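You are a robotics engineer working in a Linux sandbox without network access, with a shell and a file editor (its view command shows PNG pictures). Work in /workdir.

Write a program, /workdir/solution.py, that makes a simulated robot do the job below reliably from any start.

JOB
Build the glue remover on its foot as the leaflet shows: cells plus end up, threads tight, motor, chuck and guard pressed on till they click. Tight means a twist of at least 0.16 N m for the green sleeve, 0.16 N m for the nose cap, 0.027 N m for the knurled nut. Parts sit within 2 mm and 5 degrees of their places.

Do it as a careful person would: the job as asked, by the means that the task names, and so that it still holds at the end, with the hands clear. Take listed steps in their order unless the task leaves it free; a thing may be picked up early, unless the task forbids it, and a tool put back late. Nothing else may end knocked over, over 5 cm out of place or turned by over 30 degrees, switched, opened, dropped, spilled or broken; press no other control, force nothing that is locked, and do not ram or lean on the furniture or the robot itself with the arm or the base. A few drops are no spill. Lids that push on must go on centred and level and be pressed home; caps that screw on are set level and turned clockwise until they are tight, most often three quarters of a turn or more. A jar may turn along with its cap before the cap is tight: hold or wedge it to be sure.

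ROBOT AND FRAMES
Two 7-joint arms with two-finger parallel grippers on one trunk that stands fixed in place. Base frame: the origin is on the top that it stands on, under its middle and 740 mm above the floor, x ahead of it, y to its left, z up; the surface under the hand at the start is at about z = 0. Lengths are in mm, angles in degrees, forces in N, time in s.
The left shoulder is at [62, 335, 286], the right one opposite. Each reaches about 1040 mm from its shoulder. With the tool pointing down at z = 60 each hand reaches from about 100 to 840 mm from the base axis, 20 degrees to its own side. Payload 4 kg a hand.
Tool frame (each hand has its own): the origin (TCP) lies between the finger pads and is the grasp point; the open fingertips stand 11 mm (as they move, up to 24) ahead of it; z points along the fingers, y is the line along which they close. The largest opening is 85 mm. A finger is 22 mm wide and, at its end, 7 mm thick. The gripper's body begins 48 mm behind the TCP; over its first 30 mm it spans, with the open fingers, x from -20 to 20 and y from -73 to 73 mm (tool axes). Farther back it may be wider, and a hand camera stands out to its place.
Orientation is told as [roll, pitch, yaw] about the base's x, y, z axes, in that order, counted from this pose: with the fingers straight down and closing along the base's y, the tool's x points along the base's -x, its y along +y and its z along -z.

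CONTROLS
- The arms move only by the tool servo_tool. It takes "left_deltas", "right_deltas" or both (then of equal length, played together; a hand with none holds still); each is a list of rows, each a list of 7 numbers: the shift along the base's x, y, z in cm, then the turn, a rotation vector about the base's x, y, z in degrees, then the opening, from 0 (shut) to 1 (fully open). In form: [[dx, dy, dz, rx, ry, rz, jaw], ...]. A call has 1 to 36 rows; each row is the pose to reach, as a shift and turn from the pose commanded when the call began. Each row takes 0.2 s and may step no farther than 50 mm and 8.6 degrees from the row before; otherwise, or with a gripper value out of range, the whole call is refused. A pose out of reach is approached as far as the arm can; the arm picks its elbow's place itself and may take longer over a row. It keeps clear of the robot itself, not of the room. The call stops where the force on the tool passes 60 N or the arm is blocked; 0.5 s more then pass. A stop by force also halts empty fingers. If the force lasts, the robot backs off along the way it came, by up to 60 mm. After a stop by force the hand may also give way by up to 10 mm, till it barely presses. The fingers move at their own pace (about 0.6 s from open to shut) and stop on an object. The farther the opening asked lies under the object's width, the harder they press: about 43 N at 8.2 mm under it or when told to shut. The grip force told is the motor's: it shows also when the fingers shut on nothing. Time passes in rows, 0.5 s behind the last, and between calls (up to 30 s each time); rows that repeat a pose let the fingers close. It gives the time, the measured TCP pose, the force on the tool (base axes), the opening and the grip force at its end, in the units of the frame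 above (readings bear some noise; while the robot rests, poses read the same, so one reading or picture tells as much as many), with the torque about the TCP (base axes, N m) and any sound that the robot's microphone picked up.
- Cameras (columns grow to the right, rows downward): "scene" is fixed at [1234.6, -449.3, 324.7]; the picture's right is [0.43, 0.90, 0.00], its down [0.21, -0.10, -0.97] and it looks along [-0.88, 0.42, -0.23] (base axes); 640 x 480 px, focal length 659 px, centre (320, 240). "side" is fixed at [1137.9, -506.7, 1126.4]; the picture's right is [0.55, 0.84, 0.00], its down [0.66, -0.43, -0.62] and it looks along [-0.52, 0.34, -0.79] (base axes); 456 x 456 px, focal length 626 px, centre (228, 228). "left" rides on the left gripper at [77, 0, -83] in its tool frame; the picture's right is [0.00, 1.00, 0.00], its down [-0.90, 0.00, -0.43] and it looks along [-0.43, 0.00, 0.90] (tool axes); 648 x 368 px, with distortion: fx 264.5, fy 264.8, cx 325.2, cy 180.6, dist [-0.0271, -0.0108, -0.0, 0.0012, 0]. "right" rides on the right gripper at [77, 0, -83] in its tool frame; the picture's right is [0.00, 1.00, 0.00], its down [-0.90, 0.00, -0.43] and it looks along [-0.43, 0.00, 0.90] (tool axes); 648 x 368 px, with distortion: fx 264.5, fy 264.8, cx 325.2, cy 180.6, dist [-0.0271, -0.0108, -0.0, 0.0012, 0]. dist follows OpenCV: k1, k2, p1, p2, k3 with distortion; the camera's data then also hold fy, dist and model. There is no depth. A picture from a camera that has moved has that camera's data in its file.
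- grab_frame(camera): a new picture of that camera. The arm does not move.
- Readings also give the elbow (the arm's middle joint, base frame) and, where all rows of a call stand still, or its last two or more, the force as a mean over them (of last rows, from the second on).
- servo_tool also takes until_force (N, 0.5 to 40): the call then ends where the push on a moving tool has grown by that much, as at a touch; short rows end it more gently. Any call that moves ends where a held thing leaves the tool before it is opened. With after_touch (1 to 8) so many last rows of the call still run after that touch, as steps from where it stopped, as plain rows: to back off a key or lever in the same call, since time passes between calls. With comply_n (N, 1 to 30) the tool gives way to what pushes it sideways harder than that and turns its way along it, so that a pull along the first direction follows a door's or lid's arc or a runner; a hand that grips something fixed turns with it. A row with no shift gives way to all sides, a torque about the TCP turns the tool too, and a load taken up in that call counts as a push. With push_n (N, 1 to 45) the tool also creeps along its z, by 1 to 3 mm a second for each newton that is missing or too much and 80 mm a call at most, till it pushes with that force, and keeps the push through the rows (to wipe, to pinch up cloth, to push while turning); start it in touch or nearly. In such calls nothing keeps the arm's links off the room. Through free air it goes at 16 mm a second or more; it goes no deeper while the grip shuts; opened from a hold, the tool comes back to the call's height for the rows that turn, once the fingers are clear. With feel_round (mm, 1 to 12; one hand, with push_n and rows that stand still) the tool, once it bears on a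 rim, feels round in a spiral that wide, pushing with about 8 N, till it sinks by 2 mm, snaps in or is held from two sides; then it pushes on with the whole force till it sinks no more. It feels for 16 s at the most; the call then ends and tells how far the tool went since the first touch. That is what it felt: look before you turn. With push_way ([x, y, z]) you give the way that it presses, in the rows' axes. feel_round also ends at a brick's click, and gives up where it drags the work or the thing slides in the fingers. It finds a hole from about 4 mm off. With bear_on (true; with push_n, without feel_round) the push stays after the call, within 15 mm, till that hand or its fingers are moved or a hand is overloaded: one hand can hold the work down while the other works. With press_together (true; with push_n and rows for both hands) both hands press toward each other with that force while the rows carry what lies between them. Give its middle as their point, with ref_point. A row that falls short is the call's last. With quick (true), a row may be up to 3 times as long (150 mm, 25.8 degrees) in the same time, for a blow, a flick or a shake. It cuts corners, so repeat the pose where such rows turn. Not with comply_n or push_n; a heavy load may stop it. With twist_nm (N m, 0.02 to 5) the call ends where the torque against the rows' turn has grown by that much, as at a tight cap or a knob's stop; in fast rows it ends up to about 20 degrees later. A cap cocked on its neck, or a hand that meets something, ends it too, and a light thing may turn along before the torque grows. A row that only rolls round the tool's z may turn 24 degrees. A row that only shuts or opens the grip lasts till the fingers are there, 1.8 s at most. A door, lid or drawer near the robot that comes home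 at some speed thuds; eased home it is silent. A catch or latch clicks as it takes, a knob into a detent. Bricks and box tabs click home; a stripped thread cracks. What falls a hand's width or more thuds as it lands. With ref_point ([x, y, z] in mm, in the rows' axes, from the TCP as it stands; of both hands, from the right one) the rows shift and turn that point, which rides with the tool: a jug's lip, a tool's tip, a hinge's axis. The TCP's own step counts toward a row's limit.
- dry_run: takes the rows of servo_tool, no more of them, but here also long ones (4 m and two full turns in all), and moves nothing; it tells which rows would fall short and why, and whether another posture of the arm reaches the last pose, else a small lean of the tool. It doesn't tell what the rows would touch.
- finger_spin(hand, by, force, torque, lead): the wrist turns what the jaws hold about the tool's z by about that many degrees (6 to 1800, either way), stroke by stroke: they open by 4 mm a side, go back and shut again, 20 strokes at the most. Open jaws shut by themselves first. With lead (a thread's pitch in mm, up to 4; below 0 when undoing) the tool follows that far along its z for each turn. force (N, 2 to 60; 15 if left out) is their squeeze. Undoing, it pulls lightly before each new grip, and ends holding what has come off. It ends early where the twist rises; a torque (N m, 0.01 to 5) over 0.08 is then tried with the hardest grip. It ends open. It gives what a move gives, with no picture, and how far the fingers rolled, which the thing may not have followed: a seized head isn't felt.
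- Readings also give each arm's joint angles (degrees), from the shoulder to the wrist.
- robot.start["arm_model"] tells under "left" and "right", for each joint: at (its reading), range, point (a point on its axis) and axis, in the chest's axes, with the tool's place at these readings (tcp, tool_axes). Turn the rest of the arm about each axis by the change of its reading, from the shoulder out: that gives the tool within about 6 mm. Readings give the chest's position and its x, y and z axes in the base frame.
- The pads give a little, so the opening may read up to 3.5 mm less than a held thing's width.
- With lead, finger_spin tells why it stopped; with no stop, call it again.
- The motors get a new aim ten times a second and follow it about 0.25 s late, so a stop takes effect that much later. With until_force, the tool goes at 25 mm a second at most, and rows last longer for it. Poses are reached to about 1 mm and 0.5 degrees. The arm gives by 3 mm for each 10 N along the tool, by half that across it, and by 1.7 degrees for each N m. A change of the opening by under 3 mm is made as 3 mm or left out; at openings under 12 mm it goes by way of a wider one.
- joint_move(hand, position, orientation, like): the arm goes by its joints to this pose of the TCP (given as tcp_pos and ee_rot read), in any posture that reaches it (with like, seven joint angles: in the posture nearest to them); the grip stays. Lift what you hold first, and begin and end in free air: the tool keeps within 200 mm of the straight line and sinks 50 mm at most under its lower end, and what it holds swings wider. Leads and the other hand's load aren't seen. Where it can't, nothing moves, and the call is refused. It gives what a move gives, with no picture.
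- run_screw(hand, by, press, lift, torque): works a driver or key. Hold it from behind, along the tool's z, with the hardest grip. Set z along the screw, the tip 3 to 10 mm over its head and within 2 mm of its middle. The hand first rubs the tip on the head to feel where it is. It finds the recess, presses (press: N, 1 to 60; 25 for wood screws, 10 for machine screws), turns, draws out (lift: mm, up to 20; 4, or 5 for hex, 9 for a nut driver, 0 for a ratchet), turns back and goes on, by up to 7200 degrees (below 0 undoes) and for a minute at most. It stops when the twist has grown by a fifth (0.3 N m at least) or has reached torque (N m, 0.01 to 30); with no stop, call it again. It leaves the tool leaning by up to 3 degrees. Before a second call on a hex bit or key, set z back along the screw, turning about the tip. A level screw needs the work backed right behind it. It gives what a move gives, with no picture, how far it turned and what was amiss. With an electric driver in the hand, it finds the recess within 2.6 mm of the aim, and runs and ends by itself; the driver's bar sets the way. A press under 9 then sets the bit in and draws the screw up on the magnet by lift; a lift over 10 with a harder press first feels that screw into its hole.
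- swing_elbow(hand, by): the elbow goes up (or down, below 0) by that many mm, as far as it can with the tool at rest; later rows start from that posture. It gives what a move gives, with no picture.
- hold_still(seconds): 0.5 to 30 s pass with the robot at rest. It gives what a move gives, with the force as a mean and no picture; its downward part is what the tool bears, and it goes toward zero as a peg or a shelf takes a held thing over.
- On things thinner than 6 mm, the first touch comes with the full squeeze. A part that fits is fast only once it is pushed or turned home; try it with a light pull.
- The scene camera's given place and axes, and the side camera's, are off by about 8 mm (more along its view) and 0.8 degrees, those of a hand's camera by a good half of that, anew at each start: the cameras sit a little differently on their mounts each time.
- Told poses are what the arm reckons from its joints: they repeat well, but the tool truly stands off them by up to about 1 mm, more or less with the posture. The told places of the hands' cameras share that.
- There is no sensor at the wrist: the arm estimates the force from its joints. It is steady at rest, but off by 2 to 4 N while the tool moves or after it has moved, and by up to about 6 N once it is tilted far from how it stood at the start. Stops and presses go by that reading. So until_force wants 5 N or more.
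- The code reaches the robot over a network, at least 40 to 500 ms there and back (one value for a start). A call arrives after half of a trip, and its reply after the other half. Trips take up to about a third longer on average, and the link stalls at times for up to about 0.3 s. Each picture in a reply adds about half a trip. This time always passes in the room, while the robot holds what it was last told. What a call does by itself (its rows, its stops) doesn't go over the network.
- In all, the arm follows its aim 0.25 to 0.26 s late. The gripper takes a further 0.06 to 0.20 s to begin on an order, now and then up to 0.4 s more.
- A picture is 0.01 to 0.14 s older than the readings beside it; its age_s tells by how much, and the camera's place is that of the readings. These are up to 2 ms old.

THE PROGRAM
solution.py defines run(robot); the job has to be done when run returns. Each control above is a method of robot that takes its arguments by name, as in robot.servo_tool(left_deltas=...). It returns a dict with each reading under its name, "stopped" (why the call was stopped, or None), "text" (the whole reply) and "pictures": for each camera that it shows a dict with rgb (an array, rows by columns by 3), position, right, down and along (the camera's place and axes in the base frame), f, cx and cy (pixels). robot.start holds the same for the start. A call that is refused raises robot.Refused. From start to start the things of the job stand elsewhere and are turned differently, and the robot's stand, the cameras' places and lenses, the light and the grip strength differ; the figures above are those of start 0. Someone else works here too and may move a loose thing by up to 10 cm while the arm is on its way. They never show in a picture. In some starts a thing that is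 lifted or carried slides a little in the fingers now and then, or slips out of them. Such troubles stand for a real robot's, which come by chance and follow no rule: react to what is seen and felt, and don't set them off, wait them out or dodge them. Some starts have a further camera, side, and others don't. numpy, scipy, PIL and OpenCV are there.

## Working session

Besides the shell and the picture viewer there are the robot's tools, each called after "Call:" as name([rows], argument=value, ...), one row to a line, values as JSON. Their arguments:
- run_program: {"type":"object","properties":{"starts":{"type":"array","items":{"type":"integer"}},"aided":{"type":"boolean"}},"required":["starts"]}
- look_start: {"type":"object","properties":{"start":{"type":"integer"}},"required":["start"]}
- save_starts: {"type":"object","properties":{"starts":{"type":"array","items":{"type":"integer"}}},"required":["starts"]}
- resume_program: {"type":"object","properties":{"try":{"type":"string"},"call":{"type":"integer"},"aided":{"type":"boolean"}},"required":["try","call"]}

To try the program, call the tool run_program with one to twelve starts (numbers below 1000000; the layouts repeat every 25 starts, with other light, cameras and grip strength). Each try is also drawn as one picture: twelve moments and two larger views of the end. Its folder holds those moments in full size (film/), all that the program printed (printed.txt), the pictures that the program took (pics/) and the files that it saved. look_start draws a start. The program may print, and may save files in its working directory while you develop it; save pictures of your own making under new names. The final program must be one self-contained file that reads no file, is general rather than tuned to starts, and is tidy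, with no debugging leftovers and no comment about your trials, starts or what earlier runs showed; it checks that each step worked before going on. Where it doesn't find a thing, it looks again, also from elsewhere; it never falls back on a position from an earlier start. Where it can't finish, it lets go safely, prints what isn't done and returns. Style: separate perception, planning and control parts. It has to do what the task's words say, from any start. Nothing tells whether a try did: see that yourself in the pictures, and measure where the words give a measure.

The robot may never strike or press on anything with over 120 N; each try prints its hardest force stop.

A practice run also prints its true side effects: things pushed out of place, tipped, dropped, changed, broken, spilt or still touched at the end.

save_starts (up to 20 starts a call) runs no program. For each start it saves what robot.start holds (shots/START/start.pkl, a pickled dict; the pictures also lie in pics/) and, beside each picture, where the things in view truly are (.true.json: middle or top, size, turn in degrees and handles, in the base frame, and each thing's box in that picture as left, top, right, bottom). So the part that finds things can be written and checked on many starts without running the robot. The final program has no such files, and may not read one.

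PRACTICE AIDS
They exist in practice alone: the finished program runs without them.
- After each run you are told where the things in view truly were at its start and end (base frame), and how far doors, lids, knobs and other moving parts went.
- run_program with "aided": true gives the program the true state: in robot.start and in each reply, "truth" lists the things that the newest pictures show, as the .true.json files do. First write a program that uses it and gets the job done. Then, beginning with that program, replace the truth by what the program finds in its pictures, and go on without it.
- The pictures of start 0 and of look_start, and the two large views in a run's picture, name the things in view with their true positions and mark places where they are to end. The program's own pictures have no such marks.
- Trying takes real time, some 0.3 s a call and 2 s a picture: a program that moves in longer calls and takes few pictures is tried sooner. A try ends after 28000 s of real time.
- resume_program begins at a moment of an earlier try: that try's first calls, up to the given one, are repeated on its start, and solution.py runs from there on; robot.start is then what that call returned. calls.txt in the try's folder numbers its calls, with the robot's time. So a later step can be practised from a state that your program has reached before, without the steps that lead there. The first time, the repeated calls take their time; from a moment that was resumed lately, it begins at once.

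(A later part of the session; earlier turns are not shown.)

```bash
cd /workdir && cat src/80_looking.py src/70_control.py
```

```text
# ======================================================================================
# Control: both arms, getting about and looking
# ======================================================================================

class Crew:
    """The two arms. One works at a time, while the other is parked."""

    SURVEY = [(-280, -130), (0, -130), (280, -130), (280, 110), (0, 110), (-280, 110)]
    OUTSKIRTS = [(x, y) for x in (-520, -330, -110, 110, 330, 520) for y in (-260, -30, 200)]

    def __init__(self, robot):
        self.arms = {side: Arm(robot, side) for side in ("left", "right")}
        views = [self.arms[name].view_of(picture) if name in self.arms else View(picture)
                 for name, picture in robot.start["pictures"].items()]
        self.scene = Scene(*self._spot_foot(views), [arm.chain.shoulder for arm in self.arms.values()])
        self.parking = {arm: parking_posture(arm.chain, self.scene.walls()) for arm in self.arms.values()}
        self.arm = self.main = max(self.arms.values(), key=self._elbow_room)

    def _spot_foot(self, views):
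        """Search these views for the foot, and more from above if need be. Gives all views and its pose."""
        grid, more = plan_grid(Pose(), (100, -450), (900, 450)), self._look_round()
        fits = [search_foot(view, grid) for view in views]
        while max(score for score, _ in fits) < 0.48 and (view := next(more, None)):
            views.append(view)
            fits.append(search_foot(view, grid))
        score, foot = max(fits, key=lambda fit: fit[0])
        if score < 0.35:
            raise Setback("the foot is not in sight")
        return views, foot

    def _look_round(self):
        """Pictures to all sides from the raised hands."""
        for arm in self.arms.values():
            arm.move(arm.aim.shifted(Z * max(420 - arm.aim.p[2], 0)))
            for roll in np.sign(arm.q[6]) * np.array([135, 45, -45, -135]):
                arm.joint_move(np.r_[arm.q[:6], roll])
                yield arm.look()

    def _elbow_room(self, arm):
        normal, offset = self.scene.walls()[0]
        shoulder = arm.chain.shoulder
        return min(offset - normal @ shoulder, 400) - abs(norm((self.scene.foot.p - shoulder)[:2]) - 470)

    def other(self, arm):
        return self.arms["left" if arm.side == "right" else "right"]

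    # ---- getting about

    def obstacles(self, arm, but=None, parked=True):
        other = self.other(arm)
        points = [pose(shape.bounds) for shape, pose in self.scene.things(but)]
        if not self.scene.loose and self.scene.block is None:
            points.append(plan_grid(self.scene.foot, (-400, -300), (400, 300))[::8, ::8].reshape(-1, 3) + Z * 50)
        return Obstacles(arm.chain, self.scene.walls(), balls_of(other.chain, self.parking[other] if parked else other.q),
                         np.vstack(points))

    def workers(self, but=None):
        """Both arms as the planner needs them; a change of arms costs extra."""
        return [Worker(arm.side, self.obstacles(arm, but), arm.q, 1.5 * (arm is not self.main) + 0.5 * (arm is not self.arm))
                for arm in (self.main, self.other(self.main))]

    def rise(self, load=None):
        """Lift the hand straight up until it is clear of the things."""
        arm, obstacles = self.arm, self.obstacles(self.arm)
        for _ in range(6):
            if obstacles.arm_gap(arm.q, load=load)[0] >= min(5.0, obstacles.arm_gap(arm.q, with_hand=False)[0]):
                break
            arm.move(arm.aim.shifted(Z * 35), step=12)

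    def go(self, postures, load=None):
        """Move to the first of these postures that there is a way to."""
        self.rise(load)
        obstacles = self.obstacles(self.arm, parked=False)
        for q in postures[:5]:
            route = obstacles.route(self.arm.q, q, load)
            if route is not None:
                return self.arm.follow(route)
        raise NoWay("the %s arm finds no way there" % self.arm.side)

    def park(self, arm):
        if np.abs(arm.q - self.parking[arm])[:6].max() > 8:
            working, self.arm = self.arm, arm
            self.go([np.r_[self.parking[arm][:6], arm.q[6].clip(-120, 120)]])
            self.arm = working

    def use(self, side):
        """Make this the working arm, and give it."""
        arm = self.arms[side]
        self.park(self.other(arm))
        self.arm = arm
        if arm.foot is None:
            self.calibrate(arm)
        self.scene.rebase(arm.foot)
        return arm

    # ---- looking

    def view_options(self, arm, target, distance, slant, earlier=(), but=None, along=None):
        """Ranked postures for a clear view of the target, unlike the earlier ones. A part that lies
        along a line is best seen end on, but a slender one from the side."""
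        options = []
        for stretch in (1.0, 1.25, 1.6):
            poses, directions = viewpoints(arm.camera, target, distance * stretch)
            costs = np.abs(np.degrees(np.arccos(-directions[:, 2].clip(-1, 1))) - slant) / 30 + 3 * (stretch - 1)
            for view in earlier:
                before = unit(target - view.camera.p)
                costs += 3 * np.maximum(0, 1 - norm(directions - before) / 0.75)
                if but is not None and but.slender and along is None:
                    costs += 2.5 * np.abs(unit(directions[:, :2]) @ unit(before[:2]))
            if along is not None:
                aligned = np.abs(directions @ along)
                costs += 2.5 * aligned if but.slender else 2 * np.maximum(0, 0.5 - aligned)
            sight = target - directions[:, None] * np.linspace(12, distance, 30)[:, None]
            for shape, pose in self.scene.things(but):
                costs += 4 * shape.contains(pose.local(sight)).any(1)
            options += rated_postures(self.obstacles(arm), arm.q, poses, costs)
            if options and min(cost for cost, _ in options) < 2.5:
                break
        return sorted(options, key=lambda option: option[0])

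    def observe(self, *aim, **details):
        """A picture as view_options describes it, by the working arm if that can get a good one."""
        options = self.view_options(self.arm, *aim, **details)
        if self.arm.foot is not None and (not options or options[0][0] > 4):
            other = self.other(self.arm)
            others = self.view_options(other, *aim, **details)
            if others and (not options or others[0][0] + (0.5 if other is self.main else 2.5) < options[0][0]):
                self.use(other.side)
                options = self.view_options(self.arm, *aim, **details)
        if self.arm.opening < 60:
            self.rise()
            self.arm.grip(Arm.OPEN)
        self.go([q for _, q in options])
        return self.arm.look()

    def calibrate(self, arm):
        """Learn how the camera sits on the hand and where the foot is, from the foot's screws."""
        scene, views, sightings = self.scene, [], []
        for count, (distance, slant) in enumerate([(300, 0), (185, 25), (185, 25), (185, 25), (185, 42), (185, 25)] * 2):
            view = self.observe(scene.foot(Z * 32), distance, slant, views[1:][-2:])
            views.append(view)
            tower = scene.tower()[1:]
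            score, seen = fit_foot_freely(view, scene.foot, tower)
            if score < 0.4:
                continue
            sightings += [(view, index, pixel) for index, pixel in screw_pixels(view, seen, tower)]
            if len(sightings) >= 3:
                arm.mount, foot, miss = solve_mount(sightings, scene.foot)
                view.camera = view.told @ arm.mount
                if self.other(arm).foot is None:
                    scene.foot = foot
                if count >= 5 and len(sightings) >= 18 and miss < 0.6:
                    arm.foot = foot
                    return
        raise Setback("the %s camera could not be checked against the foot" % arm.side)

    def overviews(self, places, distance, slant):
        """Pictures of these places on the table, as far as the arms can get them."""
        view = None
        for place in places:
            try:
                again = view is not None and norm((view.at_height(view.centre, 0) - place)[:2]) < 60
                view = self.observe(place * [1, 1, 0], distance, 25 if again else slant, [view] if again else [])
                yield place, view
            except Setback as setback:
                print("No picture of one place:", setback)

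    def survey(self):
        """Look over the whole table."""
        scene = self.scene
        views = [view for _, view in self.overviews([scene.foot([x, y, 0]) for x, y in self.SURVEY], 330, 0)]
        score, leaflet = search_leaflet(views, scene.foot)
        if score > 0.7:
            scene.leaflet = leaflet
        ratings = scene.update(views, plan_grid(scene.foot, (-500, -340), (500, 330)))
        for part, score in ratings.items():
            if score < 0.3 or part.stand and not scene.on_stand(part, scene.loose[part], scene.block):
                scene.loose.pop(part, None)
                self.find(part)

    def examine(self, part):
        """Look closely at a loose part, until its pose is sure. Tells whether it was there."""
        scene, views = self.scene, []
        for _ in range(7):
            believed = scene.loose[part]
            target, along = believed(part.shape.middle), believed.axis if lies(believed) else None
            slant = 42 if along is not None or len(views) > 1 else 0 if part.keyed and not views else 25
            try:
                views.append(self.observe(target, 165, slant, views, part, along))
            except NoWay:
                scene.rule_out(part, believed)
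                return False
            if len(views) < 2:
                continue
            scene.follow_block(views, scene.grid_round(target, 230))
            believed = scene.loose[part]
            scene.forget(part)
            if not scene.on_tower(part, believed):
                scene.search(part, views, scene.grid_round(target, 70), believed, scene.SURE)
            score, pose, lead = scene.identify(part, views, scene.loose.pop(part, believed))
            if score > scene.SURE or score > scene.LIKELY and len(views) < 4:
                scene.loose[part] = pose
                askew = part.leans(pose) or scene.on_tower(part, pose)
                if score > scene.SURE and (lead > 0.06 and len(views) >= 2 + askew or len(views) >= 4):
                    scene.update(views, scene.grid_round(target, 150))
                    scene.sharpen_round(part, views)
                    return part in scene.loose
            else:
                scene.rule_out(part, believed)
                if scene.search(part, views[-1:], scene.grid_round(target, 150)) < scene.SURE:
                    break
                views = views[-1:]
        scene.forget(part)
        return False

    def find(self, part):
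        """Find a loose part and take its exact pose; search the table if it isn't where it was."""
        scene = self.scene
        last = scene.loose[part].p if part in scene.loose else scene.last_seen.get(part, scene.foot([0, -200, 0]))
        if part not in scene.loose and part not in scene.last_seen and part.stand and scene.block is not None:
            scene.loose[part] = scene.block @ Pose(part.stand)
        if part in scene.loose and self.examine(part):
            return
        if self._spot(part, [last, last], 300, 0, 0.12):
            return
        if norm((last - scene.foot.p)[:2]) < 120:
            scene.loose[part] = scene.seat(part, part.heights.lodged + 6)
            if self.examine(part):
                return
        for places, distance, slant in ((self.SURVEY, 300, 0), (self.OUTSKIRTS, 230, 25)):
            places = sorted((scene.foot([x, y, 0]) for x, y in places), key=lambda p: norm(p - last))
            if self._spot(part, places, distance, slant, scene.LIKELY):
                return
        scene.ruled_out.clear()
        raise Lost("the %s is nowhere to be seen" % part.name)

    def _spot(self, part, places, distance, slant, least):
        """Search pictures of these places for a part, and examine what looks like it. Tells whether it was found."""
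        scene = self.scene
        for place, view in self.overviews(places, distance, slant):
            grid = scene.grid_round(place, distance)
            scene.update([view], grid)
            for _ in range(2):
                if (part in scene.loose or scene.search(part, [view], grid, least=least) > least) and self.examine(part):
                    return True
        return False

    def inspect(self, part):
        """Measure a part on the tower from two sides, and forget it if it isn't there."""
        scene, views, heights = self.scene, [], part.heights
        for _ in range(4):
            target = scene.built[part](Z * max(part.height - 15, part.height / 2))
            view = self.observe(target, 150 + part.shape.reach, 42, views, part)
            view.camera = view.camera.shifted(-scene.misplacement(view, part, [(part.shape, scene.built[part])]))
            views.append(view)
            if len(views) >= 2:
                highest = heights.caught if len(views) == 2 else heights.entry
                score, pose = scene.measure(part, views, np.arange(heights.seat, highest + 3, 2.5))
                if score > (0.1 if part.slender else 0.25):
                    upside_down = part.shape is CELL and plus_end_lead(views, pose, scene.tower(part)) < -0.2
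                    scene.built[part] = part.reversed(pose) if upside_down else pose
                    return True
        scene.forget(part)
        return False
# ======================================================================================
# Control: one arm with its hand and camera
# ======================================================================================

class Setback(Exception):
    """A step didn't work; it may be tried again."""


class NoWay(Setback):
    """An arm can't get to where it is wanted."""


class Lost(Setback):
    """A part is nowhere to be seen."""


class Arm:
    OPEN = 85.0

    def __init__(self, robot, side):
        self.robot, self.side = robot, side
        self.chain, self.snapped = Chain(robot.start, side), False
        self._read(robot.start)
        self.aim, self.opening = self.pose, min(self.width, self.OPEN)
        first = View(robot.start["pictures"][side])
        self.told_camera, self.mat = self.pose.inv() @ first.told, first.mat
        self.mount, self.foot = Pose(), None

    def _read(self, reply):
        def reading(name):
            return np.array(reply[self.side + "_" + name], float)

        self.reply = reply
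        self.pose = Pose(reading("tcp_pos"),
                         Rotation.from_euler("xyz", reading("ee_rot"), degrees=True).as_matrix() @ TOOL_DOWN)
        self.q, self.force, self.width = reading("joint angles"), reading("wrist_force"), float(reading("grip_width"))
        self.snapped |= any(sound in str(reply.get("heard")) for sound in ("snap", "click"))

    @property
    def camera(self):
        """The camera's pose in the tool frame."""
        return self.told_camera @ self.mount

    def said(self, word):
        return word in self.reply["text"]

    def view_of(self, picture):
        view = View(picture, self.mount, width=self.width, mat=self.mat)
        view.tool = view.told @ self.told_camera.inv()
        return view

    def look(self):
        return self.view_of(self.robot.grab_frame(camera=self.side)["pictures"][self.side])

    def play(self, poses, opening=None, **options):
        """Send these poses as rows. Returns why the arm stopped early, or None."""
        self.opening = self.opening if opening is None else float(np.clip(opening, 0, self.OPEN))
        for first in range(0, len(poses), 36):
            batch = poses[first:first + 36]
            rows = [[*map(float, (pose.p - self.aim.p) / 10), *map(float, rotvec(pose.R @ self.aim.R.T)),
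                     self.opening / self.OPEN] for pose in batch]
            self._read(self.robot.servo_tool(**{self.side + "_deltas": rows}, **options))
            stopped = self.reply["stopped"] or ("out of reach" if self.said("out of reach") else None)
            if self.said("lies on the row's line"):
                way = [self.aim, *batch]
                self.aim = min((a.toward(b, share) for a, b in zip(way, batch) for share in np.linspace(0, 1, 11)),
                               key=lambda pose: sum(pose.gap(self.pose)))
            else:
                self.aim = self.pose if stopped or "push_n" in options else batch[-1]
            if stopped:
                return stopped
        return None

    def move(self, *goals, step=30.0, turn_step=6.0, rest=0, opening=None, **options):
        """Go through the goals in straight lines, then rest for some rows."""
        poses, last = [], self.aim
        for goal in goals:
            distance, angle = last.gap(goal)
            count = int(max(1, np.ceil(distance / step), np.ceil(angle / turn_step)))
            poses += [last.toward(goal, (k + 1) / count) for k in range(count)]
            last = goal
        return self.play(poses + [last] * rest, opening, **options)

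    def grip(self, opening):
        self.play([self.aim] * 3, opening)
        return self.width

    def sink(self, depth, step, force):
        """Go straight down, in rows of this length, until the tool touches. Tells whether it did."""
        return self.move(self.aim.shifted(-Z * depth), step=step, until_force=force) is not None

    def align(self, point, target):
        """Correct the aim until a point in the tool frame stands over the target."""
        for _ in range(3):
            miss = (target - self.pose(point)) * [1, 1, 0]
            if norm(miss) < 0.35:
                break
            self.play([self.aim.shifted(0.8 * miss)] * 2)

    def push(self, force, poses=None, **options):
        """Press straight down with a force, while going through these poses."""
        self.play(poses or [self.aim] * 6, push_n=float(np.clip(force, 2, 45)), push_way=[0, 0, -1], **options)

    def spin(self, by, thread):
        """Turn what is between the fingers. Gives how far they rolled and whether it is tight."""
        self._read(self.robot.finger_spin(hand=self.side, by=by, force=thread.squeeze, torque=thread.torque,
                                          lead=float(np.copysign(thread.pitch, by))))
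        self.aim, self.opening = self.pose, min(self.width, self.OPEN)
        return float(self.reply.get("fingers rolled", 0.0)), "torque asked" in str(self.reply["stopped"])

    def joint_move(self, q):
        pose = self.chain.pose(q)
        self._read(self.robot.joint_move(hand=self.side, position=pose.p.tolist(),
                                         orientation=angles_of(pose.R @ TOOL_DOWN), like=q.tolist()))
        self.aim = self.pose if self.reply["stopped"] else pose
        if self.reply["stopped"]:
            raise Setback("the %s arm was stopped on its way: %s" % (self.side, self.reply["stopped"]))

    def follow(self, route):
        """Go through postures, in joint moves short enough for the tool to stay near their chord."""
        route = list(route)
        while route:
            p = self.chain.forward(np.linspace(self.q, route[0], 13))[0]
            bows = norm(p - np.linspace(p[0], p[-1], 13)).max() > 110 or p[:, 2].min() < p[[0, -1], 2].min() - 25
            try:
                if not bows:
                    self.joint_move(route[0])
                    route.pop(0)
                    continue
            except self.robot.Refused as refusal:
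                if np.abs(route[0] - self.q).max() < 8:
                    raise Setback("a joint move of the %s arm was refused: %s" % (self.side, refusal))
            route.insert(0, (self.q + route[0]) / 2)
```

```bash
cd /workdir && cat src/85_handling.py
```

```text
# ======================================================================================
# Control: taking, placing and fastening parts
# ======================================================================================

class Fitter:
    """Handles one part at a time with the crew's working arm."""

    def __init__(self, crew):
        self.crew, self.scene = crew, crew.scene
        self.part = self.held = self.carry = self.origin = None
        self.clicked, self.turned = set(), dict.fromkeys(PARTS, 0.0)
        self.misses, self.slid = 0, np.zeros(3)

    @property
    def arm(self):
        return self.crew.arm

    @property
    def load(self):
        return np.r_[self.held(self.part.shape.middle), self.part.shape.reach]

    @property
    def leeway(self):
        """The room that the hand is to have at a part. It varies with the misses, so that they aren't repeated."""
        return 0.6 + 1.5 * (self.misses % 3)

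    def _grips(self, width):
        return max(width - 4.0, 1.0) < self.arm.width < width + 2.0

    def _approach(self, tool):
        """Move down to a pose in free air."""
        stopped = self.arm.move(tool, step=5, until_force=9)
        if stopped and norm(self.arm.pose.p - tool.p) > 3:
            raise Setback("the hand was stopped on its way down: %s" % stopped)

    def take(self, part, carry):
        """Pick a part up as planned, and learn how it sits in the fingers."""
        arm, scene = self.crew.use(carry.side), self.scene
        self.crew.go([carry.above])
        arm.grip(carry.opening[0])
        pose = scene.loose[part]
        others = scene.near(pose.p, part)
        self.misses += 1
        self._approach((pose @ carry.grasp).shifted(Z * 22))
        view, wobble = arm.look(), 1.0 * (part.stand is not None)
        freedom = [0.15 if part.slender else 1.0, 1.2, 0.2, wobble, 0, 1.0 * lies(pose)]
        pose = refine([view], part.shape, pose, freedom, level_axes(view.tool), others)
        if rating([view], part.shape, pose, others) < (0.05 if part.slender else 0.17):
            raise Setback("the %s is no longer where it was" % part.name)
        tool = pose @ carry.grasp
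        if carry.opening[0] < carry.width + 10:
            arm.move(tool.shifted(Z * 18))
            arm.align(np.zeros(3), tool.p)
            tool = arm.aim.shifted(Z * (tool.p - arm.pose.p)[2])
        if carry.by_touch:
            arm.move(tool.shifted(Z * 4), step=3, until_force=7)
            if not arm.sink(13, 0.8, 5) or arm.pose.p[2] > tool.p[2] + 3.5:
                raise Setback("the fingertips didn't come to rest beside the %s" % part.name)
            pose = pose.shifted(Z * (arm.pose.p[2] - fingertip(arm.width) + fingertip(carry.width) - tool.p[2]))
        elif arm.move(tool, step=3, until_force=7):
            if arm.pose.p[2] > tool.p[2] + 2.0:
                raise Setback("the fingers met something above the %s" % part.name)
            arm.move(arm.aim.shifted(Z * 0.7))
        width = arm.grip(0)
        if not self._grips(carry.width):
            arm.grip(carry.opening[0])
            raise Setback("the fingers shut to %.1f mm on the %s" % (width, part.name))
        self.part, self.carry, self.origin, self.misses = part, carry, pose, 0
        self.held = fit_gripped(arm.look(), part, pose, others)
        scene.forget(part)
        scene.ruled_out.clear()
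        arm.move(arm.aim.shifted(Z * 8), step=2)
        arm.move(arm.aim.shifted(Z * (arm.chain.pose(carry.above).p - arm.aim.p)[2]), step=12)
        self._check_hold()

    def _check_hold(self, view=None):
        """Make sure that the part is still in the fingers, and with a picture, where."""
        if self.arm.said("left the tool"):
            self.arm.grip(0)
        if not self._grips(self.carry.width):
            part, self.part = self.part, None
            self.scene.last_seen[part] = self.arm.pose(self.held(part.shape.middle))
            raise Setback("the %s slipped out of the fingers" % part.name)
        if view is not None:
            self.held = fit_held(view, self.part, self.held)

    def _let_go(self, opening):
        self.part = None
        self.arm.grip(opening)
        self.arm.move(self.arm.aim.shifted(Z * 30), step=6)

    def set_down(self, pose, over, opening):
        """Put the held part down at a pose, coming from the posture over."""
        arm, part = self.arm, self.part
        self.crew.go([over], self.load)
        self._check_hold(arm.look())
        self._approach((pose @ self.held.inv()).shifted(Z * 5))
        arm.sink(13, 1.0, 5)
        self._check_hold()
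        placed = pose.shifted((arm.pose(self.held.p) - pose.p) * [1, 1, 0])
        self._let_go(opening)
        self.scene.loose[part] = placed

    def insert(self):
        """Bring the held part to its seat, feel it in and let go."""
        arm, scene, part, carry, heights = self.arm, self.scene, self.part, self.carry, self.part.heights
        turned = upright((0, 0, 0), carry.goal.yaw - scene.seat(part, 0).yaw)
        top = scene.tower_top()
        self.crew.go([carry.over], self.load)
        arm.snapped = False
        for twist in (0, 0, 6, -6):
            self._check_hold()
            arm.move(scene.seat(part, top + 22) @ turned @ self.held.inv(), step=8, rest=1)
            view = arm.look()
            self._check_hold(view)
            error = scene.misplacement(view, others=[(part.shape, view.tool @ self.held)])
            seat = (scene.seat(part, heights.lodged) @ turned).shifted(error).turned(turn(Z * twist * part.keyed))
            if self.crew.obstacles(arm).hand_gap([seat.shifted(Z * 2 - error) @ self.held.inv()],
                                                 hand_boxes(carry.width, carry.width)) <= 0:
                raise Setback("the %s has slid too far in the fingers" % part.name)
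            self._approach(seat.shifted(Z * (top + 4 - heights.lodged)) @ self.held.inv())
            if self._feel_in(seat):
                self._let_go(carry.opening[1])
                self._listen(part)
                scene.built[part] = scene.seat(part, heights.lodged) @ turned
                return
        raise Setback("the %s doesn't go in" % part.name)

    def _feel_in(self, seat):
        """Lower the held part along its seat's axis, past whatever it catches on. Tells whether it got in."""
        arm, part, heights = self.arm, self.part, self.part.heights

        def height():
            self._check_hold()
            return arm.pose(self.held.p)[2] - seat.p[2] + heights.lodged

        if height() > heights.entry + 7:
            arm.align(self.held.p, seat.p)
            arm.sink(height() - heights.entry - 3, 4.0, 6)
        arm.align(self.held.p, seat.p)
        rest_force = arm.force[2]
        for _ in range(6):
            arm.sink(height() - heights.seat + 3, 1.0 if height() < heights.seat + 22 else 2.0, 6)
            touched = height()
            arm.push(rest_force + 8)
            if part.keyed and height() > max(heights.caught, touched - 1.5):
                about = arm.pose(self.held.p)
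                arm.push(rest_force + 7, [arm.aim.turned(turn(Z * angle), about) for angle in (2, 4, 2, 0, -2, -4, -2, 0, 0)])
            if height() > max(heights.caught, touched - 1.5):
                arm.push(rest_force + 9, feel_round=2.5)
            if heights.seat - 6 < height() < heights.caught:
                return True
            if height() > touched - 1.5 or height() < heights.caught:
                break
        arm.move(arm.aim.shifted(Z * (self.scene.tower_top() + 8 - height())), step=3)
        return False

    def slide_block(self, slide, grips):
        """Take the parts block by its sides and slide it. Tells whether an arm could get at it."""
        choice = plan_stand([tool for tool, _ in grips], 60, self.crew.workers(), 40)
        if choice is None:
            return False
        side, index, posture = choice
        arm, (tool, opening) = self.crew.use(side), grips[index]
        self.crew.go([posture])
        arm.grip(opening)
        self._approach(tool)
        if abs(arm.grip(0) - 2 * BLOCK.high[1]) < 4:
            arm.move(arm.aim.shifted(slide), step=2, until_force=12)
        moved = (arm.pose.p - tool.p) * [1, 1, 0]
        self.slid = self.slid + moved
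        self.scene.move_block(self.scene.block.shifted(moved))
        arm.grip(opening)
        arm.move(arm.aim.shifted(Z * 40), step=8)
        return True

    def recover(self):
        """After a setback: put back what the hand holds, or else put it down where it is, and clear the hand."""
        for put_away in (self._put_back, self._put_down):
            try:
                if self.part is not None:
                    self._check_hold()
                    put_away()
            except Setback as setback:
                print("While putting a part away:", setback)
        self.crew.rise()

    def _put_back(self):
        self.set_down(self.origin, self.carry.above, self.carry.opening[0])

    def _put_down(self):
        self.arm.sink(400, 5.0, 6)
        self.scene.last_seen[self.part] = self.arm.pose(self.held(self.part.shape.middle))
        self._let_go(self.carry.opening[0])

    def _stand_at(self, poses, opening, elbow_room):
        """Bring the hand down to just over one of these upright poses at the tower. Gives that pose."""
        scene = self.scene
        choice = plan_stand(poses, scene.tower_top() + 55 - poses[0].p[2], self.crew.workers(), elbow_room)
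        if choice is None:
            raise Setback("no arm reaches the tower from above")
        side, index, posture = choice
        on_foot = scene.foot.inv() @ poses[index]
        arm = self.crew.use(side)
        self.crew.go([posture])
        arm.grip(opening)
        tool = (scene.foot @ on_foot).shifted(scene.misplacement(arm.look()))
        self._approach(tool.shifted(Z * 5))
        arm.align(np.zeros(3), tool.p)
        return tool

    def _stand_over(self, part, tips, width, opening, elbow_room):
        """Bring the upright hand to a built part, the fingertips at a height on it. Gives the tool's pose there."""
        p = self.scene.built[part](Z * tips) + Z * fingertip(width)
        return self._stand_at([Pose(p, turn(Z * yaw) @ TOOL_DOWN) for yaw in range(0, 360, 30)], opening, elbow_room)

    def click(self, part):
        """Press on a built part with the fingertips, ever harder, until it snaps in. Gives the last force."""
        height, opening = part.fastening
        tool = self._stand_over(part, height, opening, opening, 40)
        arm, path = self.arm, []
        arm.snapped, rest_force = False, arm.force[2]
        if not arm.sink(12, 1.0, 5) and not arm.snapped:
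            raise Setback("the fingertips didn't meet the %s" % part.name)
        while not arm.snapped and arm.force[2] - rest_force < 50 and len(path) < 24:
            path.append(arm.aim)
            if arm.play([arm.aim.shifted((tool.p - arm.pose.p) * [0.7, 0.7, 0] - Z * 2.0)] * 3):
                break
        pressed = arm.force[2] - rest_force
        arm.play(path[::-2] + [tool.shifted(Z * lift) for lift in (4, 15, 30)])
        self._listen(part)
        return pressed

    def _listen(self, part):
        if self.arm.snapped and isinstance(part.fastening, Click):
            self.clicked.add(part)

    def screw(self, part):
        """Run a built part down its thread and tighten it. Tells whether the torque was reached."""
        thread = part.fastening
        tool = self._stand_over(part, thread.tips, 2 * part.radius, 2 * part.radius + 12, 90)
        arm, stops = self.arm, 0
        arm.sink(arm.pose.p[2] - tool.p[2], 2.0, 8)
        for _ in range(6):
            rolled, tight = arm.spin(540, thread)
            self.turned[part] += rolled
            stops = stops + 1 if tight else 0
            if stops == 2:
                break
        if stops == 2 and thread.play:
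            self._straighten_stack(part)
        arm.move(arm.aim.shifted(Z * 30), step=6)
        return stops == 2

    def _straighten_stack(self, part):
        """Turn a tightened part back with the stack that went along, too gently to undo its thread."""
        arm, thread = self.arm, part.fastening
        arm.grip(2 * part.radius - 1.5)
        arm.move(arm.aim.turned(turn(Z * thread.play)), turn_step=0.75, rest=2, twist_nm=0.4 * thread.torque)
        arm.grip(2 * part.radius + 8)

    def unscrew(self, part):
        """Back a part off a thread on which it has jammed, and set it level on the thread's start."""
        thread = part.fastening
        tool = self._stand_over(part, thread.tips, 2 * part.radius, 2 * part.radius + 12, 90)
        arm = self.arm
        arm.sink(arm.pose.p[2] - tool.p[2], 2.0, 8)
        arm.spin(-min(self.turned[part] + 120, 1200), thread._replace(torque=3 * thread.torque))
        self.turned[part] = 0.0
        arm.grip(0)
        arm.push(arm.force[2] + 6)
        arm.grip(2 * part.radius + 12)
        arm.move(arm.aim.shifted(Z * 30), step=6)

    def square_up(self):
        """Centre the loose stack on the cells between the fingers, from two sides, and press it down."""
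        scene, width = self.scene, 2 * NAMED["contact bridge"].radius
        p = scene.foot(Z * (max(51.0, scene.tower_top() - 62) + fingertip(width)))
        for yaws in ((0, 180), (90, 270)):
            tool = self._stand_at([Pose(p, turn(Z * (scene.foot.yaw + yaw)) @ TOOL_DOWN) for yaw in yaws], Arm.OPEN, 40)
            arm = self.arm
            arm.move(tool, step=3, until_force=8)
            for opening in (64, 52, 0):
                arm.grip(opening)
            about = arm.aim.p
            arm.push(arm.force[2] + 7, [arm.aim.turned(turn(Z * angle), about) for angle in (0, 3, 0, -3, 0, 0, 0)])
            arm.grip(width + 14)
            arm.move(arm.aim.shifted(Z * 30), step=6)
```

```bash
cd /workdir && cat src/90_job.py src/25_parts.py
```

```text
# ======================================================================================
# The job
# ======================================================================================

class Job:
    """Builds the parts in their order, and checks each before going on."""

    SETBACKS_IN_A_ROW, SETBACKS_IN_ALL = 15, 60
    TOWER_ROOM = 92.0
    STACK = PARTS[2:6]

    def __init__(self, robot):
        self.robot, self.done, self.setbacks, self.in_doubt = robot, [], 0, False
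        self.crew = Crew(robot)
        self.scene, self.fitter = self.crew.scene, Fitter(self.crew)

    def attempt(self, step, *arguments):
        """Repeat a step until it passes without a setback."""
        for _ in range(min(self.SETBACKS_IN_A_ROW, self.SETBACKS_IN_ALL - self.setbacks)):
            try:
                return step(*arguments)
            except (Setback, self.robot.Refused) as setback:
                print("Setback:", setback)
                self.setbacks, self.in_doubt = self.setbacks + 1, True
                self.fitter.recover()
        raise Setback("too many setbacks")

    def work(self):
        self.attempt(self.crew.use, self.crew.main.side)
        self.attempt(self.crew.survey)
        self.attempt(self.clear_round_foot)
        while len(self.done) < len(PARTS):
            self.attempt(self.build_next)

    def build_next(self):
        if self.in_doubt:
            self.review()
        part = PARTS[len(self.done)]
        if part not in self.scene.built:
            self.place(part)
            if not self.lodged(part):
                raise Setback("the %s doesn't sit right" % part.name)
        if isinstance(part.fastening, Click):
            self.click_home(part)
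        elif isinstance(part.fastening, Thread):
            self.screw_tight(part)
        self.done.append(part)

    # ---- moving parts

    def clear_round_foot(self):
        """Move late parts away from the foot, where the growing tower would keep the hand from them."""
        def crowds(part):
            return part in self.scene.loose and not part.stand \
                and norm((self.scene.loose[part](part.shape.middle) - self.scene.foot.p)[:2]) < self.TOWER_ROOM

        for part in PARTS[PARTS.index(NAMED["motor"]):]:
            if crowds(part) and self.crew.examine(part) and crowds(part):
                self.move_aside(part)

    def find(self, part):
        """Find a part. One that is nowhere to be seen may have rolled into the sleeve, which is then tipped out."""
        try:
            self.crew.find(part)
        except Lost:
            sleeve = NAMED["green sleeve"]
            if part.radius < sleeve.radius - 5 and sleeve in self.scene.loose and self.crew.examine(sleeve):
                self.scene.last_seen[part] = self.scene.loose[sleeve](sleeve.shape.middle)
                self.move_aside(sleeve, on_end=True)
            raise

    def move_aside(self, part, on_end=False):
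        carry = plan_set_down(self.scene, part, self.crew.workers(part), self.fitter.leeway, on_end)
        if carry is not None:
            self.fitter.take(part, carry)
            self.fitter.set_down(carry.goal, carry.over, carry.opening[1])
        return carry is not None

    def place(self, part):
        """Bring a part to its seat, by way of handier spots if need be."""
        for detours in range(6):
            self.find(part)
            carry, to_seat = plan_toward_seat(self.scene, part, self.crew.workers(part), self.fitter.leeway,
                                              detours == 0 and not part.stand)
            if carry is None:
                self.make_room(part)
                continue
            self.fitter.take(part, carry)
            if to_seat:
                return self.fitter.insert()
            self.fitter.set_down(carry.goal, carry.over, carry.opening[1])
        raise Setback("the %s can't be brought to its seat" % part.name)

    def make_room(self, part):
        """Move the parts block or the nearest loose neighbour away from a part."""
        plan = self.scene.block and plan_block_slide(self.scene, part, self.crew.workers(part), self.fitter.slid)
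        if plan and self.fitter.slide_block(*plan):
            return
        centre = self.scene.loose[part](part.shape.middle)
        gaps = {other: norm(pose(other.shape.points) - centre).min() - part.shape.reach
                for other, pose in self.scene.loose.items() if other is not part and not other.stand}
        for other in sorted(gaps, key=gaps.get):
            if gaps[other] < 40 and self.crew.examine(other) and self.move_aside(other):
                return
        self.fitter.misses += 1
        raise Setback("there is no way to take hold of the %s" % part.name)

    # ---- checking and fastening

    def sits(self, part, height, margin):
        """Look whether a built part is level and centred, and at most a margin over this height."""
        if part not in self.scene.built or not self.crew.inspect(part):
            return False
        pose, seat = self.scene.built[part], self.scene.foot @ Pose([part.offset, 0, height])
        if pose.p[2] > seat.p[2] + margin or norm((pose.p - seat.p)[:2]) > (3.2 if part.slender else 2.4) \
                or slope_of(pose) > (2.4 if part.radius > 12 else 4.8):
            return False
        self.scene.built[part] = Pose([*pose.p[:2], seat.p[2]], pose.R)
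        return True

    def lodged(self, part):
        heights = part.heights
        if part.fastening:
            return self.sits(part, heights.lodged, max(heights.caught + 0.7 - heights.lodged, 2.0))
        return self.sits(part, heights.seat, 1.6 if part.flat else 3.0)

    def fixed(self, part):
        """Whether a part has clicked in or is on its thread, so that it must not be pulled at."""
        return part in self.fitter.clicked or self.fitter.turned[part] > 0

    def click_home(self, part):
        pressed = 0.0 if part in self.fitter.clicked else self.fitter.click(part)
        margin = 2.5 if part in self.fitter.clicked else 1.0 if pressed > 45 else 0.0
        if not self.sits(part, part.heights.seat, margin):
            raise Setback("the %s hasn't clicked home" % part.name)

    def screw_tight(self, part):
        tight = self.fitter.screw(part)
        run_down = self.fitter.turned[part] > 750
        if tight and self.sits(part, part.heights.seat, 2.6 if run_down else 1.3):
            return
        if tight and not run_down and part in self.scene.built:
            self.fitter.unscrew(part)
        raise Setback("the %s isn't screwed down tight" % part.name)

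    def review(self):
        """After a setback: check the tower from the top down, and take off what doesn't sit right."""
        scene, part = self.scene, PARTS[len(self.done)]
        at_tower = part not in scene.loose and norm((scene.last_seen.get(part, np.zeros(3)) - scene.foot.p)[:2]) < 45
        if part in scene.built or at_tower or self.fixed(part):
            if self.verify(part):
                self.in_doubt = False
                return
        elif part in scene.loose and scene.on_tower(part, scene.loose[part]):
            self.take_off(part)
        while self.done and self.exposed(self.done[-1]) and not self.verify(self.done[-1]):
            pass
        self.in_doubt = False

    def exposed(self, part):
        """Whether a part on top of the tower could have been knocked off its seat."""
        return part.fastening is None or part in self.STACK

    def verify(self, part):
        """Whether the topmost part sits right, or can be made to. If not, it is taken off the tower."""
        scene = self.scene
        for squared in (False, True):
            scene.built.setdefault(part, scene.seat(part, part.heights.lodged))
            if self.lodged(part):
                return True
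            if squared or part not in self.STACK or not (part in self.done or part in scene.built):
                break
            scene.built.setdefault(part, scene.seat(part, part.heights.lodged))
            self.fitter.square_up()
        if self.fixed(part):
            raise Setback("the %s is fastened but out of line" % part.name)
        if part in self.done:
            self.done.remove(part)
        if part in scene.built:
            scene.loose[part] = scene.built.pop(part)
        self.take_off(part)
        return False

    def take_off(self, part):
        self.find(part)
        if self.scene.on_tower(part, self.scene.loose[part]) and not self.move_aside(part):
            raise Setback("the %s can't be taken off the tower" % part.name)

    def stand_clear(self):
        self.fitter.recover()
        self.crew.arm.grip(Arm.OPEN)
        self.crew.park(self.crew.arm)


def run(robot):
    job = None
    try:
        job = Job(robot)
        job.work()
    except (Setback, robot.Refused) as setback:
        print("Giving up:", setback)
    if job is not None:
        try:
            job.stand_clear()
        except (Setback, robot.Refused) as setback:
            print("The arm could not be parked:", setback)
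    left = PARTS[len(job.done) if job else 0:]
    print("Not built: " + ", ".join(part.name for part in left) if left else "The glue remover is built.")
# ======================================================================================
# The things of the job: colours, sizes and how they fit together
# ======================================================================================

# Each colour is a mix of rows: mean and spread of its tint (see tints_of) from the mat's, and share.
TINTS = {
    "mat": [(0, 0, -.05, .025, .025, .22, .9), (0, -.01, -.65, .035, .035, .3, .1)],
    "table": [(.38, -.61, .23, .025, .04, .22, .9), (.39, -.62, -.4, .035, .05, .3, .1)],
    "block": [(.42, -.51, .1, .04, .06, .22, .85), (.43, -.5, -.7, .04, .07, .3, .15)],
    "white": [(.2, -.24, .5, .035, .06, .25, .85), (.17, -.21, -.2, .04, .06, .3, .15)],
    "metal": [(.17, -.18, .25, .04, .04, .42, .75), (.08, -.08, -.4, .05, .05, .3, .15), (.3, -.36, -.2, .07, .12, .35, .1)],
    "black": [(.18, -.19, -1.0, .04, .05, .4, .68), (.06, -.04, -1.6, .07, .07, .45, .22), (.34, -.47, -1.4, .07, .16, .5, .1)],
    "purple": [(.36, .31, -.58, .13, .12, .33, .41), (.42, .54, -.83, .07, .07, .26, .4), (.25, .03, .03, .08, .1, .28, .19)],
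    "pine": [(.02, -.33, -.11, .09, .1, .42, .3), (-.34, -.46, -.66, .13, .06, .24, .4), (-.13, -.37, -.4, .09, .05, .23, .3)],
    "green": [(-.76, -.92, -.5, .09, .07, .27, .6), (-.53, -.76, -.46, .17, .13, .45, .3), (-1.1, -1.1, -1.5, .17, .14, .42, .1)],
    "orange": [(.83, -.82, -.42, .05, .1, .35, .46), (.9, -1.03, -.7, .05, .13, .3, .28), (.71, -.55, -.22, .06, .1, .36, .26)],
    "brass": [(.4, -1.01, -.37, .05, .11, .33, .48), (.32, -.72, -.26, .06, .15, .56, .4), (.49, -1.3, -.9, .06, .21, .33, .12)]}
GROUND = ("mat", "table", "block")
COLOURS = ["any", *TINTS]

MAT_TOP, PLATE_TOP, BLOCK_TOP = 0.3, 13.3, 16.0
SCREWS = np.array([[x, y, PLATE_TOP + 0.4] for x in (-45.25, 45.25) for y in (-28.15, 28.15)])
POCKET_OFFSET, PIN_OFFSET = 9.7, 13.0

FOOT = Shape(
    [Slab((110, 76, PLATE_TOP), Pose(Z * PLATE_TOP / 2), "metal"),
     Lathe([(0, 13.3, "any"), (23, 13.3, "black"), (23, 21, "black"), (20.2, 21, "black"),
            (20.2, 29.2, "black"), (0, 29.2, "black")])],
    [(*screw, 1.55, 3.0) for screw in SCREWS] + [(side * POCKET_OFFSET, 0, 29.3, 9.3, 0.5) for side in (-1, 1)], 3.0)
CELL = Shape(
    [Lathe([(0, 0, "purple"), (8.85, 0, "purple"), (8.85, 33.9, "purple"), (7.0, 33.9, "white"), (3.45, 33.9, "metal"),
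            (3.45, 35, "metal"), (0, 35, "metal")])], spacing=1.6)
BRIDGE = Shape(
    [disc(19.7, 0, 8, "white")] + [disc(1.2, 8, 16, "brass", (0, side * PIN_OFFSET)) for side in (-1, 1)]
    + [Slab((28, 5, 0.2), Pose(Z * 8.1), "brass")],
    under_marks=[(side * POCKET_OFFSET, 0, 0, 9.2, 0.7) for side in (-1, 1)])
BOARD = Shape(
    [disc(19.5, 0, 1.6, "pine")] + [disc(3.0, 1.6, 4.2, "metal", (side * 9, 0)) for side in (-1, 1)],
    [(0, side * PIN_OFFSET, 1.6, r, 1.5) for side in (-1, 1) for r in (1.63, 3.46)],
    under_marks=[(0, side * PIN_OFFSET, 0, 1.63, 3.0) for side in (-1, 1)])
CUP = Shape(
    [Lathe([(0, 4, "orange"), (16.2, 4, "orange"), (16.2, 0, "orange"), (19.4, 0, "orange"), (19.4, 14.9, "orange"),
            (14.9, 15, "orange"), (14.35, 14.2, "orange"), (14.35, 7.1, "orange"), (0, 7.1, "orange")])],
    [(0, side * PIN_OFFSET, 7.1, 1.6, 2.5) for side in (-1, 1)],
    under_marks=[(0, side * PIN_OFFSET, 4, 1.6, 2.5) for side in (-1, 1)])
MOTOR = Shape(
    [Lathe([(0, 0, "black"), (13.5, 0, "black"), (13.85, 3.6, "metal"), (13.85, 37.4, "metal"), (5, 38, "metal"),
            (5, 40.8, "metal"), (1.4, 40.8, "metal"), (1.4, 56.7, "metal"), (0, 56.7, "metal")])])
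SLEEVE = Shape(
    [Lathe([(21, 0, "green"), (23.05, 0, "green"), (23.05, 72, "green"), (21.8, 72, "green"), (21.7, 78, "green"),
            (20.3, 78, "green")])], spacing=3.0)
CAP = Shape(
    [Lathe([(22, 0, "black"), (24, 0, "black"), (24, 11.6, "black"), (7.4, 16.3, "black"), (7.4, 18.8, "black"),
            (5.35, 18.8, "black"), (5.35, 13, "black"), (22, 8, "black")])])
CHUCK = Shape(
    [Lathe([(1.5, 0, "brass"), (5.75, 0, "brass"), (5.75, 16, "brass"), (3.8, 16, "brass"), (3.8, 22, "brass"),
            (2.9, 24, "brass"), (1.6, 24, "brass")])], spacing=1.2)
ROD = Shape([disc(1.5, 0, 50, "metal")], spacing=1.5)
NUT = Shape(
    [Lathe([(4.2, 0, "metal"), (7.05, 0, "metal"), (7.05, 8.9, "metal"), (4.5, 11.9, "metal"), (1.6, 11.9, "black"),
            (1.6, 8, "black"), (4.2, 7, "black")])], spacing=1.0)
GUARD = Shape(
    [Lathe([(7.3, 0, "white"), (10.7, 0, "white"), (10.2, 9.8, "white"), (10.2, 67.1, "white"), (8.5, 70.1, "white"),
            (0, 70.1, "white"), (0, 68, "black"), (7.3, 68, "black")])])
BLOCK = Shape([Slab((220, 56, BLOCK_TOP), Pose(Z * BLOCK_TOP / 2), "block")], spacing=5.0)
PEDESTAL = Shape([disc(11, BLOCK_TOP, 25, "block", (-75, 0))], spacing=4.0)
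LEAFLET = Shape([Slab((420, 305, 1), Pose([0, -22, 132.5], turn(X * 60.3)), "white")], spacing=8.0)
LEAFLET_STAND = Shape([Slab((420, 190, 2), Pose([0, 2, 1]), "any")], spacing=12.0)
POST = Shape([disc(56, 0, 280, "any")], spacing=12.0)

# The table top in the frame of the foot, which is bolted to it. Walls stand behind it and to its left.
TABLE_LOW, TABLE_HIGH = np.array([-700.0, -370.0]), np.array([700.0, 480.0])

# Heights of a part's bottom on its way home: it may first touch at entry, has found its way when it
# is under caught, can be let go at lodged, and ends at seat.
Heights = namedtuple("Heights", "entry caught lodged seat")
# Fingertips this far apart press on the part at this height.
Click = namedtuple("Click", "height opening")
# The thread's pitch, the squeeze and the torque (N m) to turn it with, and the fingertips' height on the part.
# Tightening takes the loose stack under the part along by its play, an angle.
Thread = namedtuple("Thread", "pitch squeeze torque tips play", defaults=(0.0,))


# A part's slope is the angle between its axis and the vertical.
UP, SIDE, DOWN = 0, 90, 180


def slope_of(pose):
    return angle_between(pose.axis, Z)


def lies(pose):
    return abs(pose.axis[2]) < 0.7


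class Part:
    """A part of the kit. The pads may hold it within band, a range of heights, but not within spared;
    in a tight spot also by its neck (heights and radius), and by its knobs (their width) when it is too
    thin to be taken off a top. It is centred on its host, or else stands offset along the foot's x.
    rests are the slopes at which it stays on a level top, a keyed part has to be turned like its host,
    and stand is its place on the parts block."""

    def __init__(self, name, shape, colours, band, heights, host=None, offset=0.0, fastening=None, spared=None,
                 neck=None, knobs=None, rests=(UP, SIDE, DOWN), keyed=False, stand=None):
        self.name, self.shape, self.colours, self.band, self.spared = name, shape, colours, band, spared
        self.heights, self.host, self.offset, self.fastening = Heights(*heights), host, offset, fastening
        self.neck, self.knobs, self.rests, self.keyed, self.stand = neck, knobs, rests, keyed, stand
        self.radius, self.height = float(shape.solids[0].rz[:, 0].max()), float(shape.solids[0].rz[:, 1].max())
        self.centre = float(np.average(shape.points[:, 2], weights=shape.areas))
        self.flat, self.slender = self.height < self.radius, self.radius < 3
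        self.plain = Shape(shape.solids[:1]) if keyed else shape
        under_skin = shape.points - 1.2 * shape.normals
        self.flesh = under_skin[shape.contains(under_skin)]
        self.rims = np.vstack([solid.rz + [abs(solid.at[0]), 0] for solid in shape.solids if isinstance(solid, Lathe)])

    def lift(self, slope):
        """How high the part's origin is when it touches a top at this slope."""
        return float((self.rims @ [np.sin(np.radians(slope)), -np.cos(np.radians(slope))]).max())

    def resting(self, slope, p=(0, 0, 0), yaw=0.0):
        """The pose with the part's middle over p, on a top at p's height."""
        R = turn(Z * yaw) @ turn(Y * slope)
        return Pose(np.array(p, float) + Z * self.lift(slope) - (R @ self.shape.middle) * [1, 1, 0], R)

    def rest_of(self, pose):
        """The resting slope that is nearest to a pose."""
        return min(self.rests, key=lambda rest: abs(rest - slope_of(pose)))

    def leans(self, pose):
        return abs(self.rest_of(pose) - slope_of(pose)) > 4

    def reversed(self, pose):
        """The part end for end, at the same place."""
        return pose.turned(turn(pose.R[:, 1] * 180), pose(Z * self.centre))


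# The parts in the order of the leaflet's steps.
PARTS = [
    Part("first cell", CELL, ("purple",), (13, 33), (30, 22, 18, 18), offset=-POCKET_OFFSET),
    Part("second cell", CELL, ("purple",), (13, 33), (42, 22, 18, 18), offset=POCKET_OFFSET),
    Part("contact bridge", BRIDGE, ("white",), (1, 8), (53, 50.5, 49, 49), rests=(UP, SIDE, 157), keyed=True),
    Part("round board", BOARD, ("pine",), (-2, 1.6), (65, 61.5, 60.5, 57), "contact bridge", knobs=24.0,
         rests=(UP, DOWN), keyed=True, stand=(-75, 0, 25)),
    Part("motor cup", CUP, ("orange",), (2, 15), (63, 59.8, 58.6, 58.6), "contact bridge", keyed=True),
    Part("motor", MOTOR, ("metal", "black"), (10, 37), (74, 70, 67, 66), "motor cup", fastening=Click(37.6, 14.0),
         rests=(UP, SIDE)),
    Part("green sleeve", SLEEVE, ("green",), (4, 72), (76, 30, 27, 22), fastening=Thread(1.7, 20, 0.35, 64.0),
         spared=(54, 63)),
    Part("nose cap", CAP, ("black",), (2, 11.5), (102, 99.8, 98.5, 94), fastening=Thread(1.5, 20, 0.35, 2.0)),
    Part("brass chuck", CHUCK, ("brass",), (1, 16), (124, 119, 115, 114), "motor", fastening=Click(24.0, 0.0),
         neck=(17, 22, 3.8), rests=(UP, SIDE)),
    Part("steel rod", ROD, ("metal",), (17, 50), (139, 133, 124, 124), "brass chuck", rests=(UP, SIDE), stand=(85, 0, 3)),
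    Part("knurled nut", NUT, ("metal",), (1, 9), (175, 134.5, 132, 130), "steel rod",
         fastening=Thread(0.7, 10, 0.05, 1.5, 6.0)),
    Part("rod guard", GUARD, ("white",), (11, 67), (175, 112.2, 111, 110), "knurled nut", fastening=Click(70.1, 0.0))]
NAMED = {part.name: part for part in PARTS}
```

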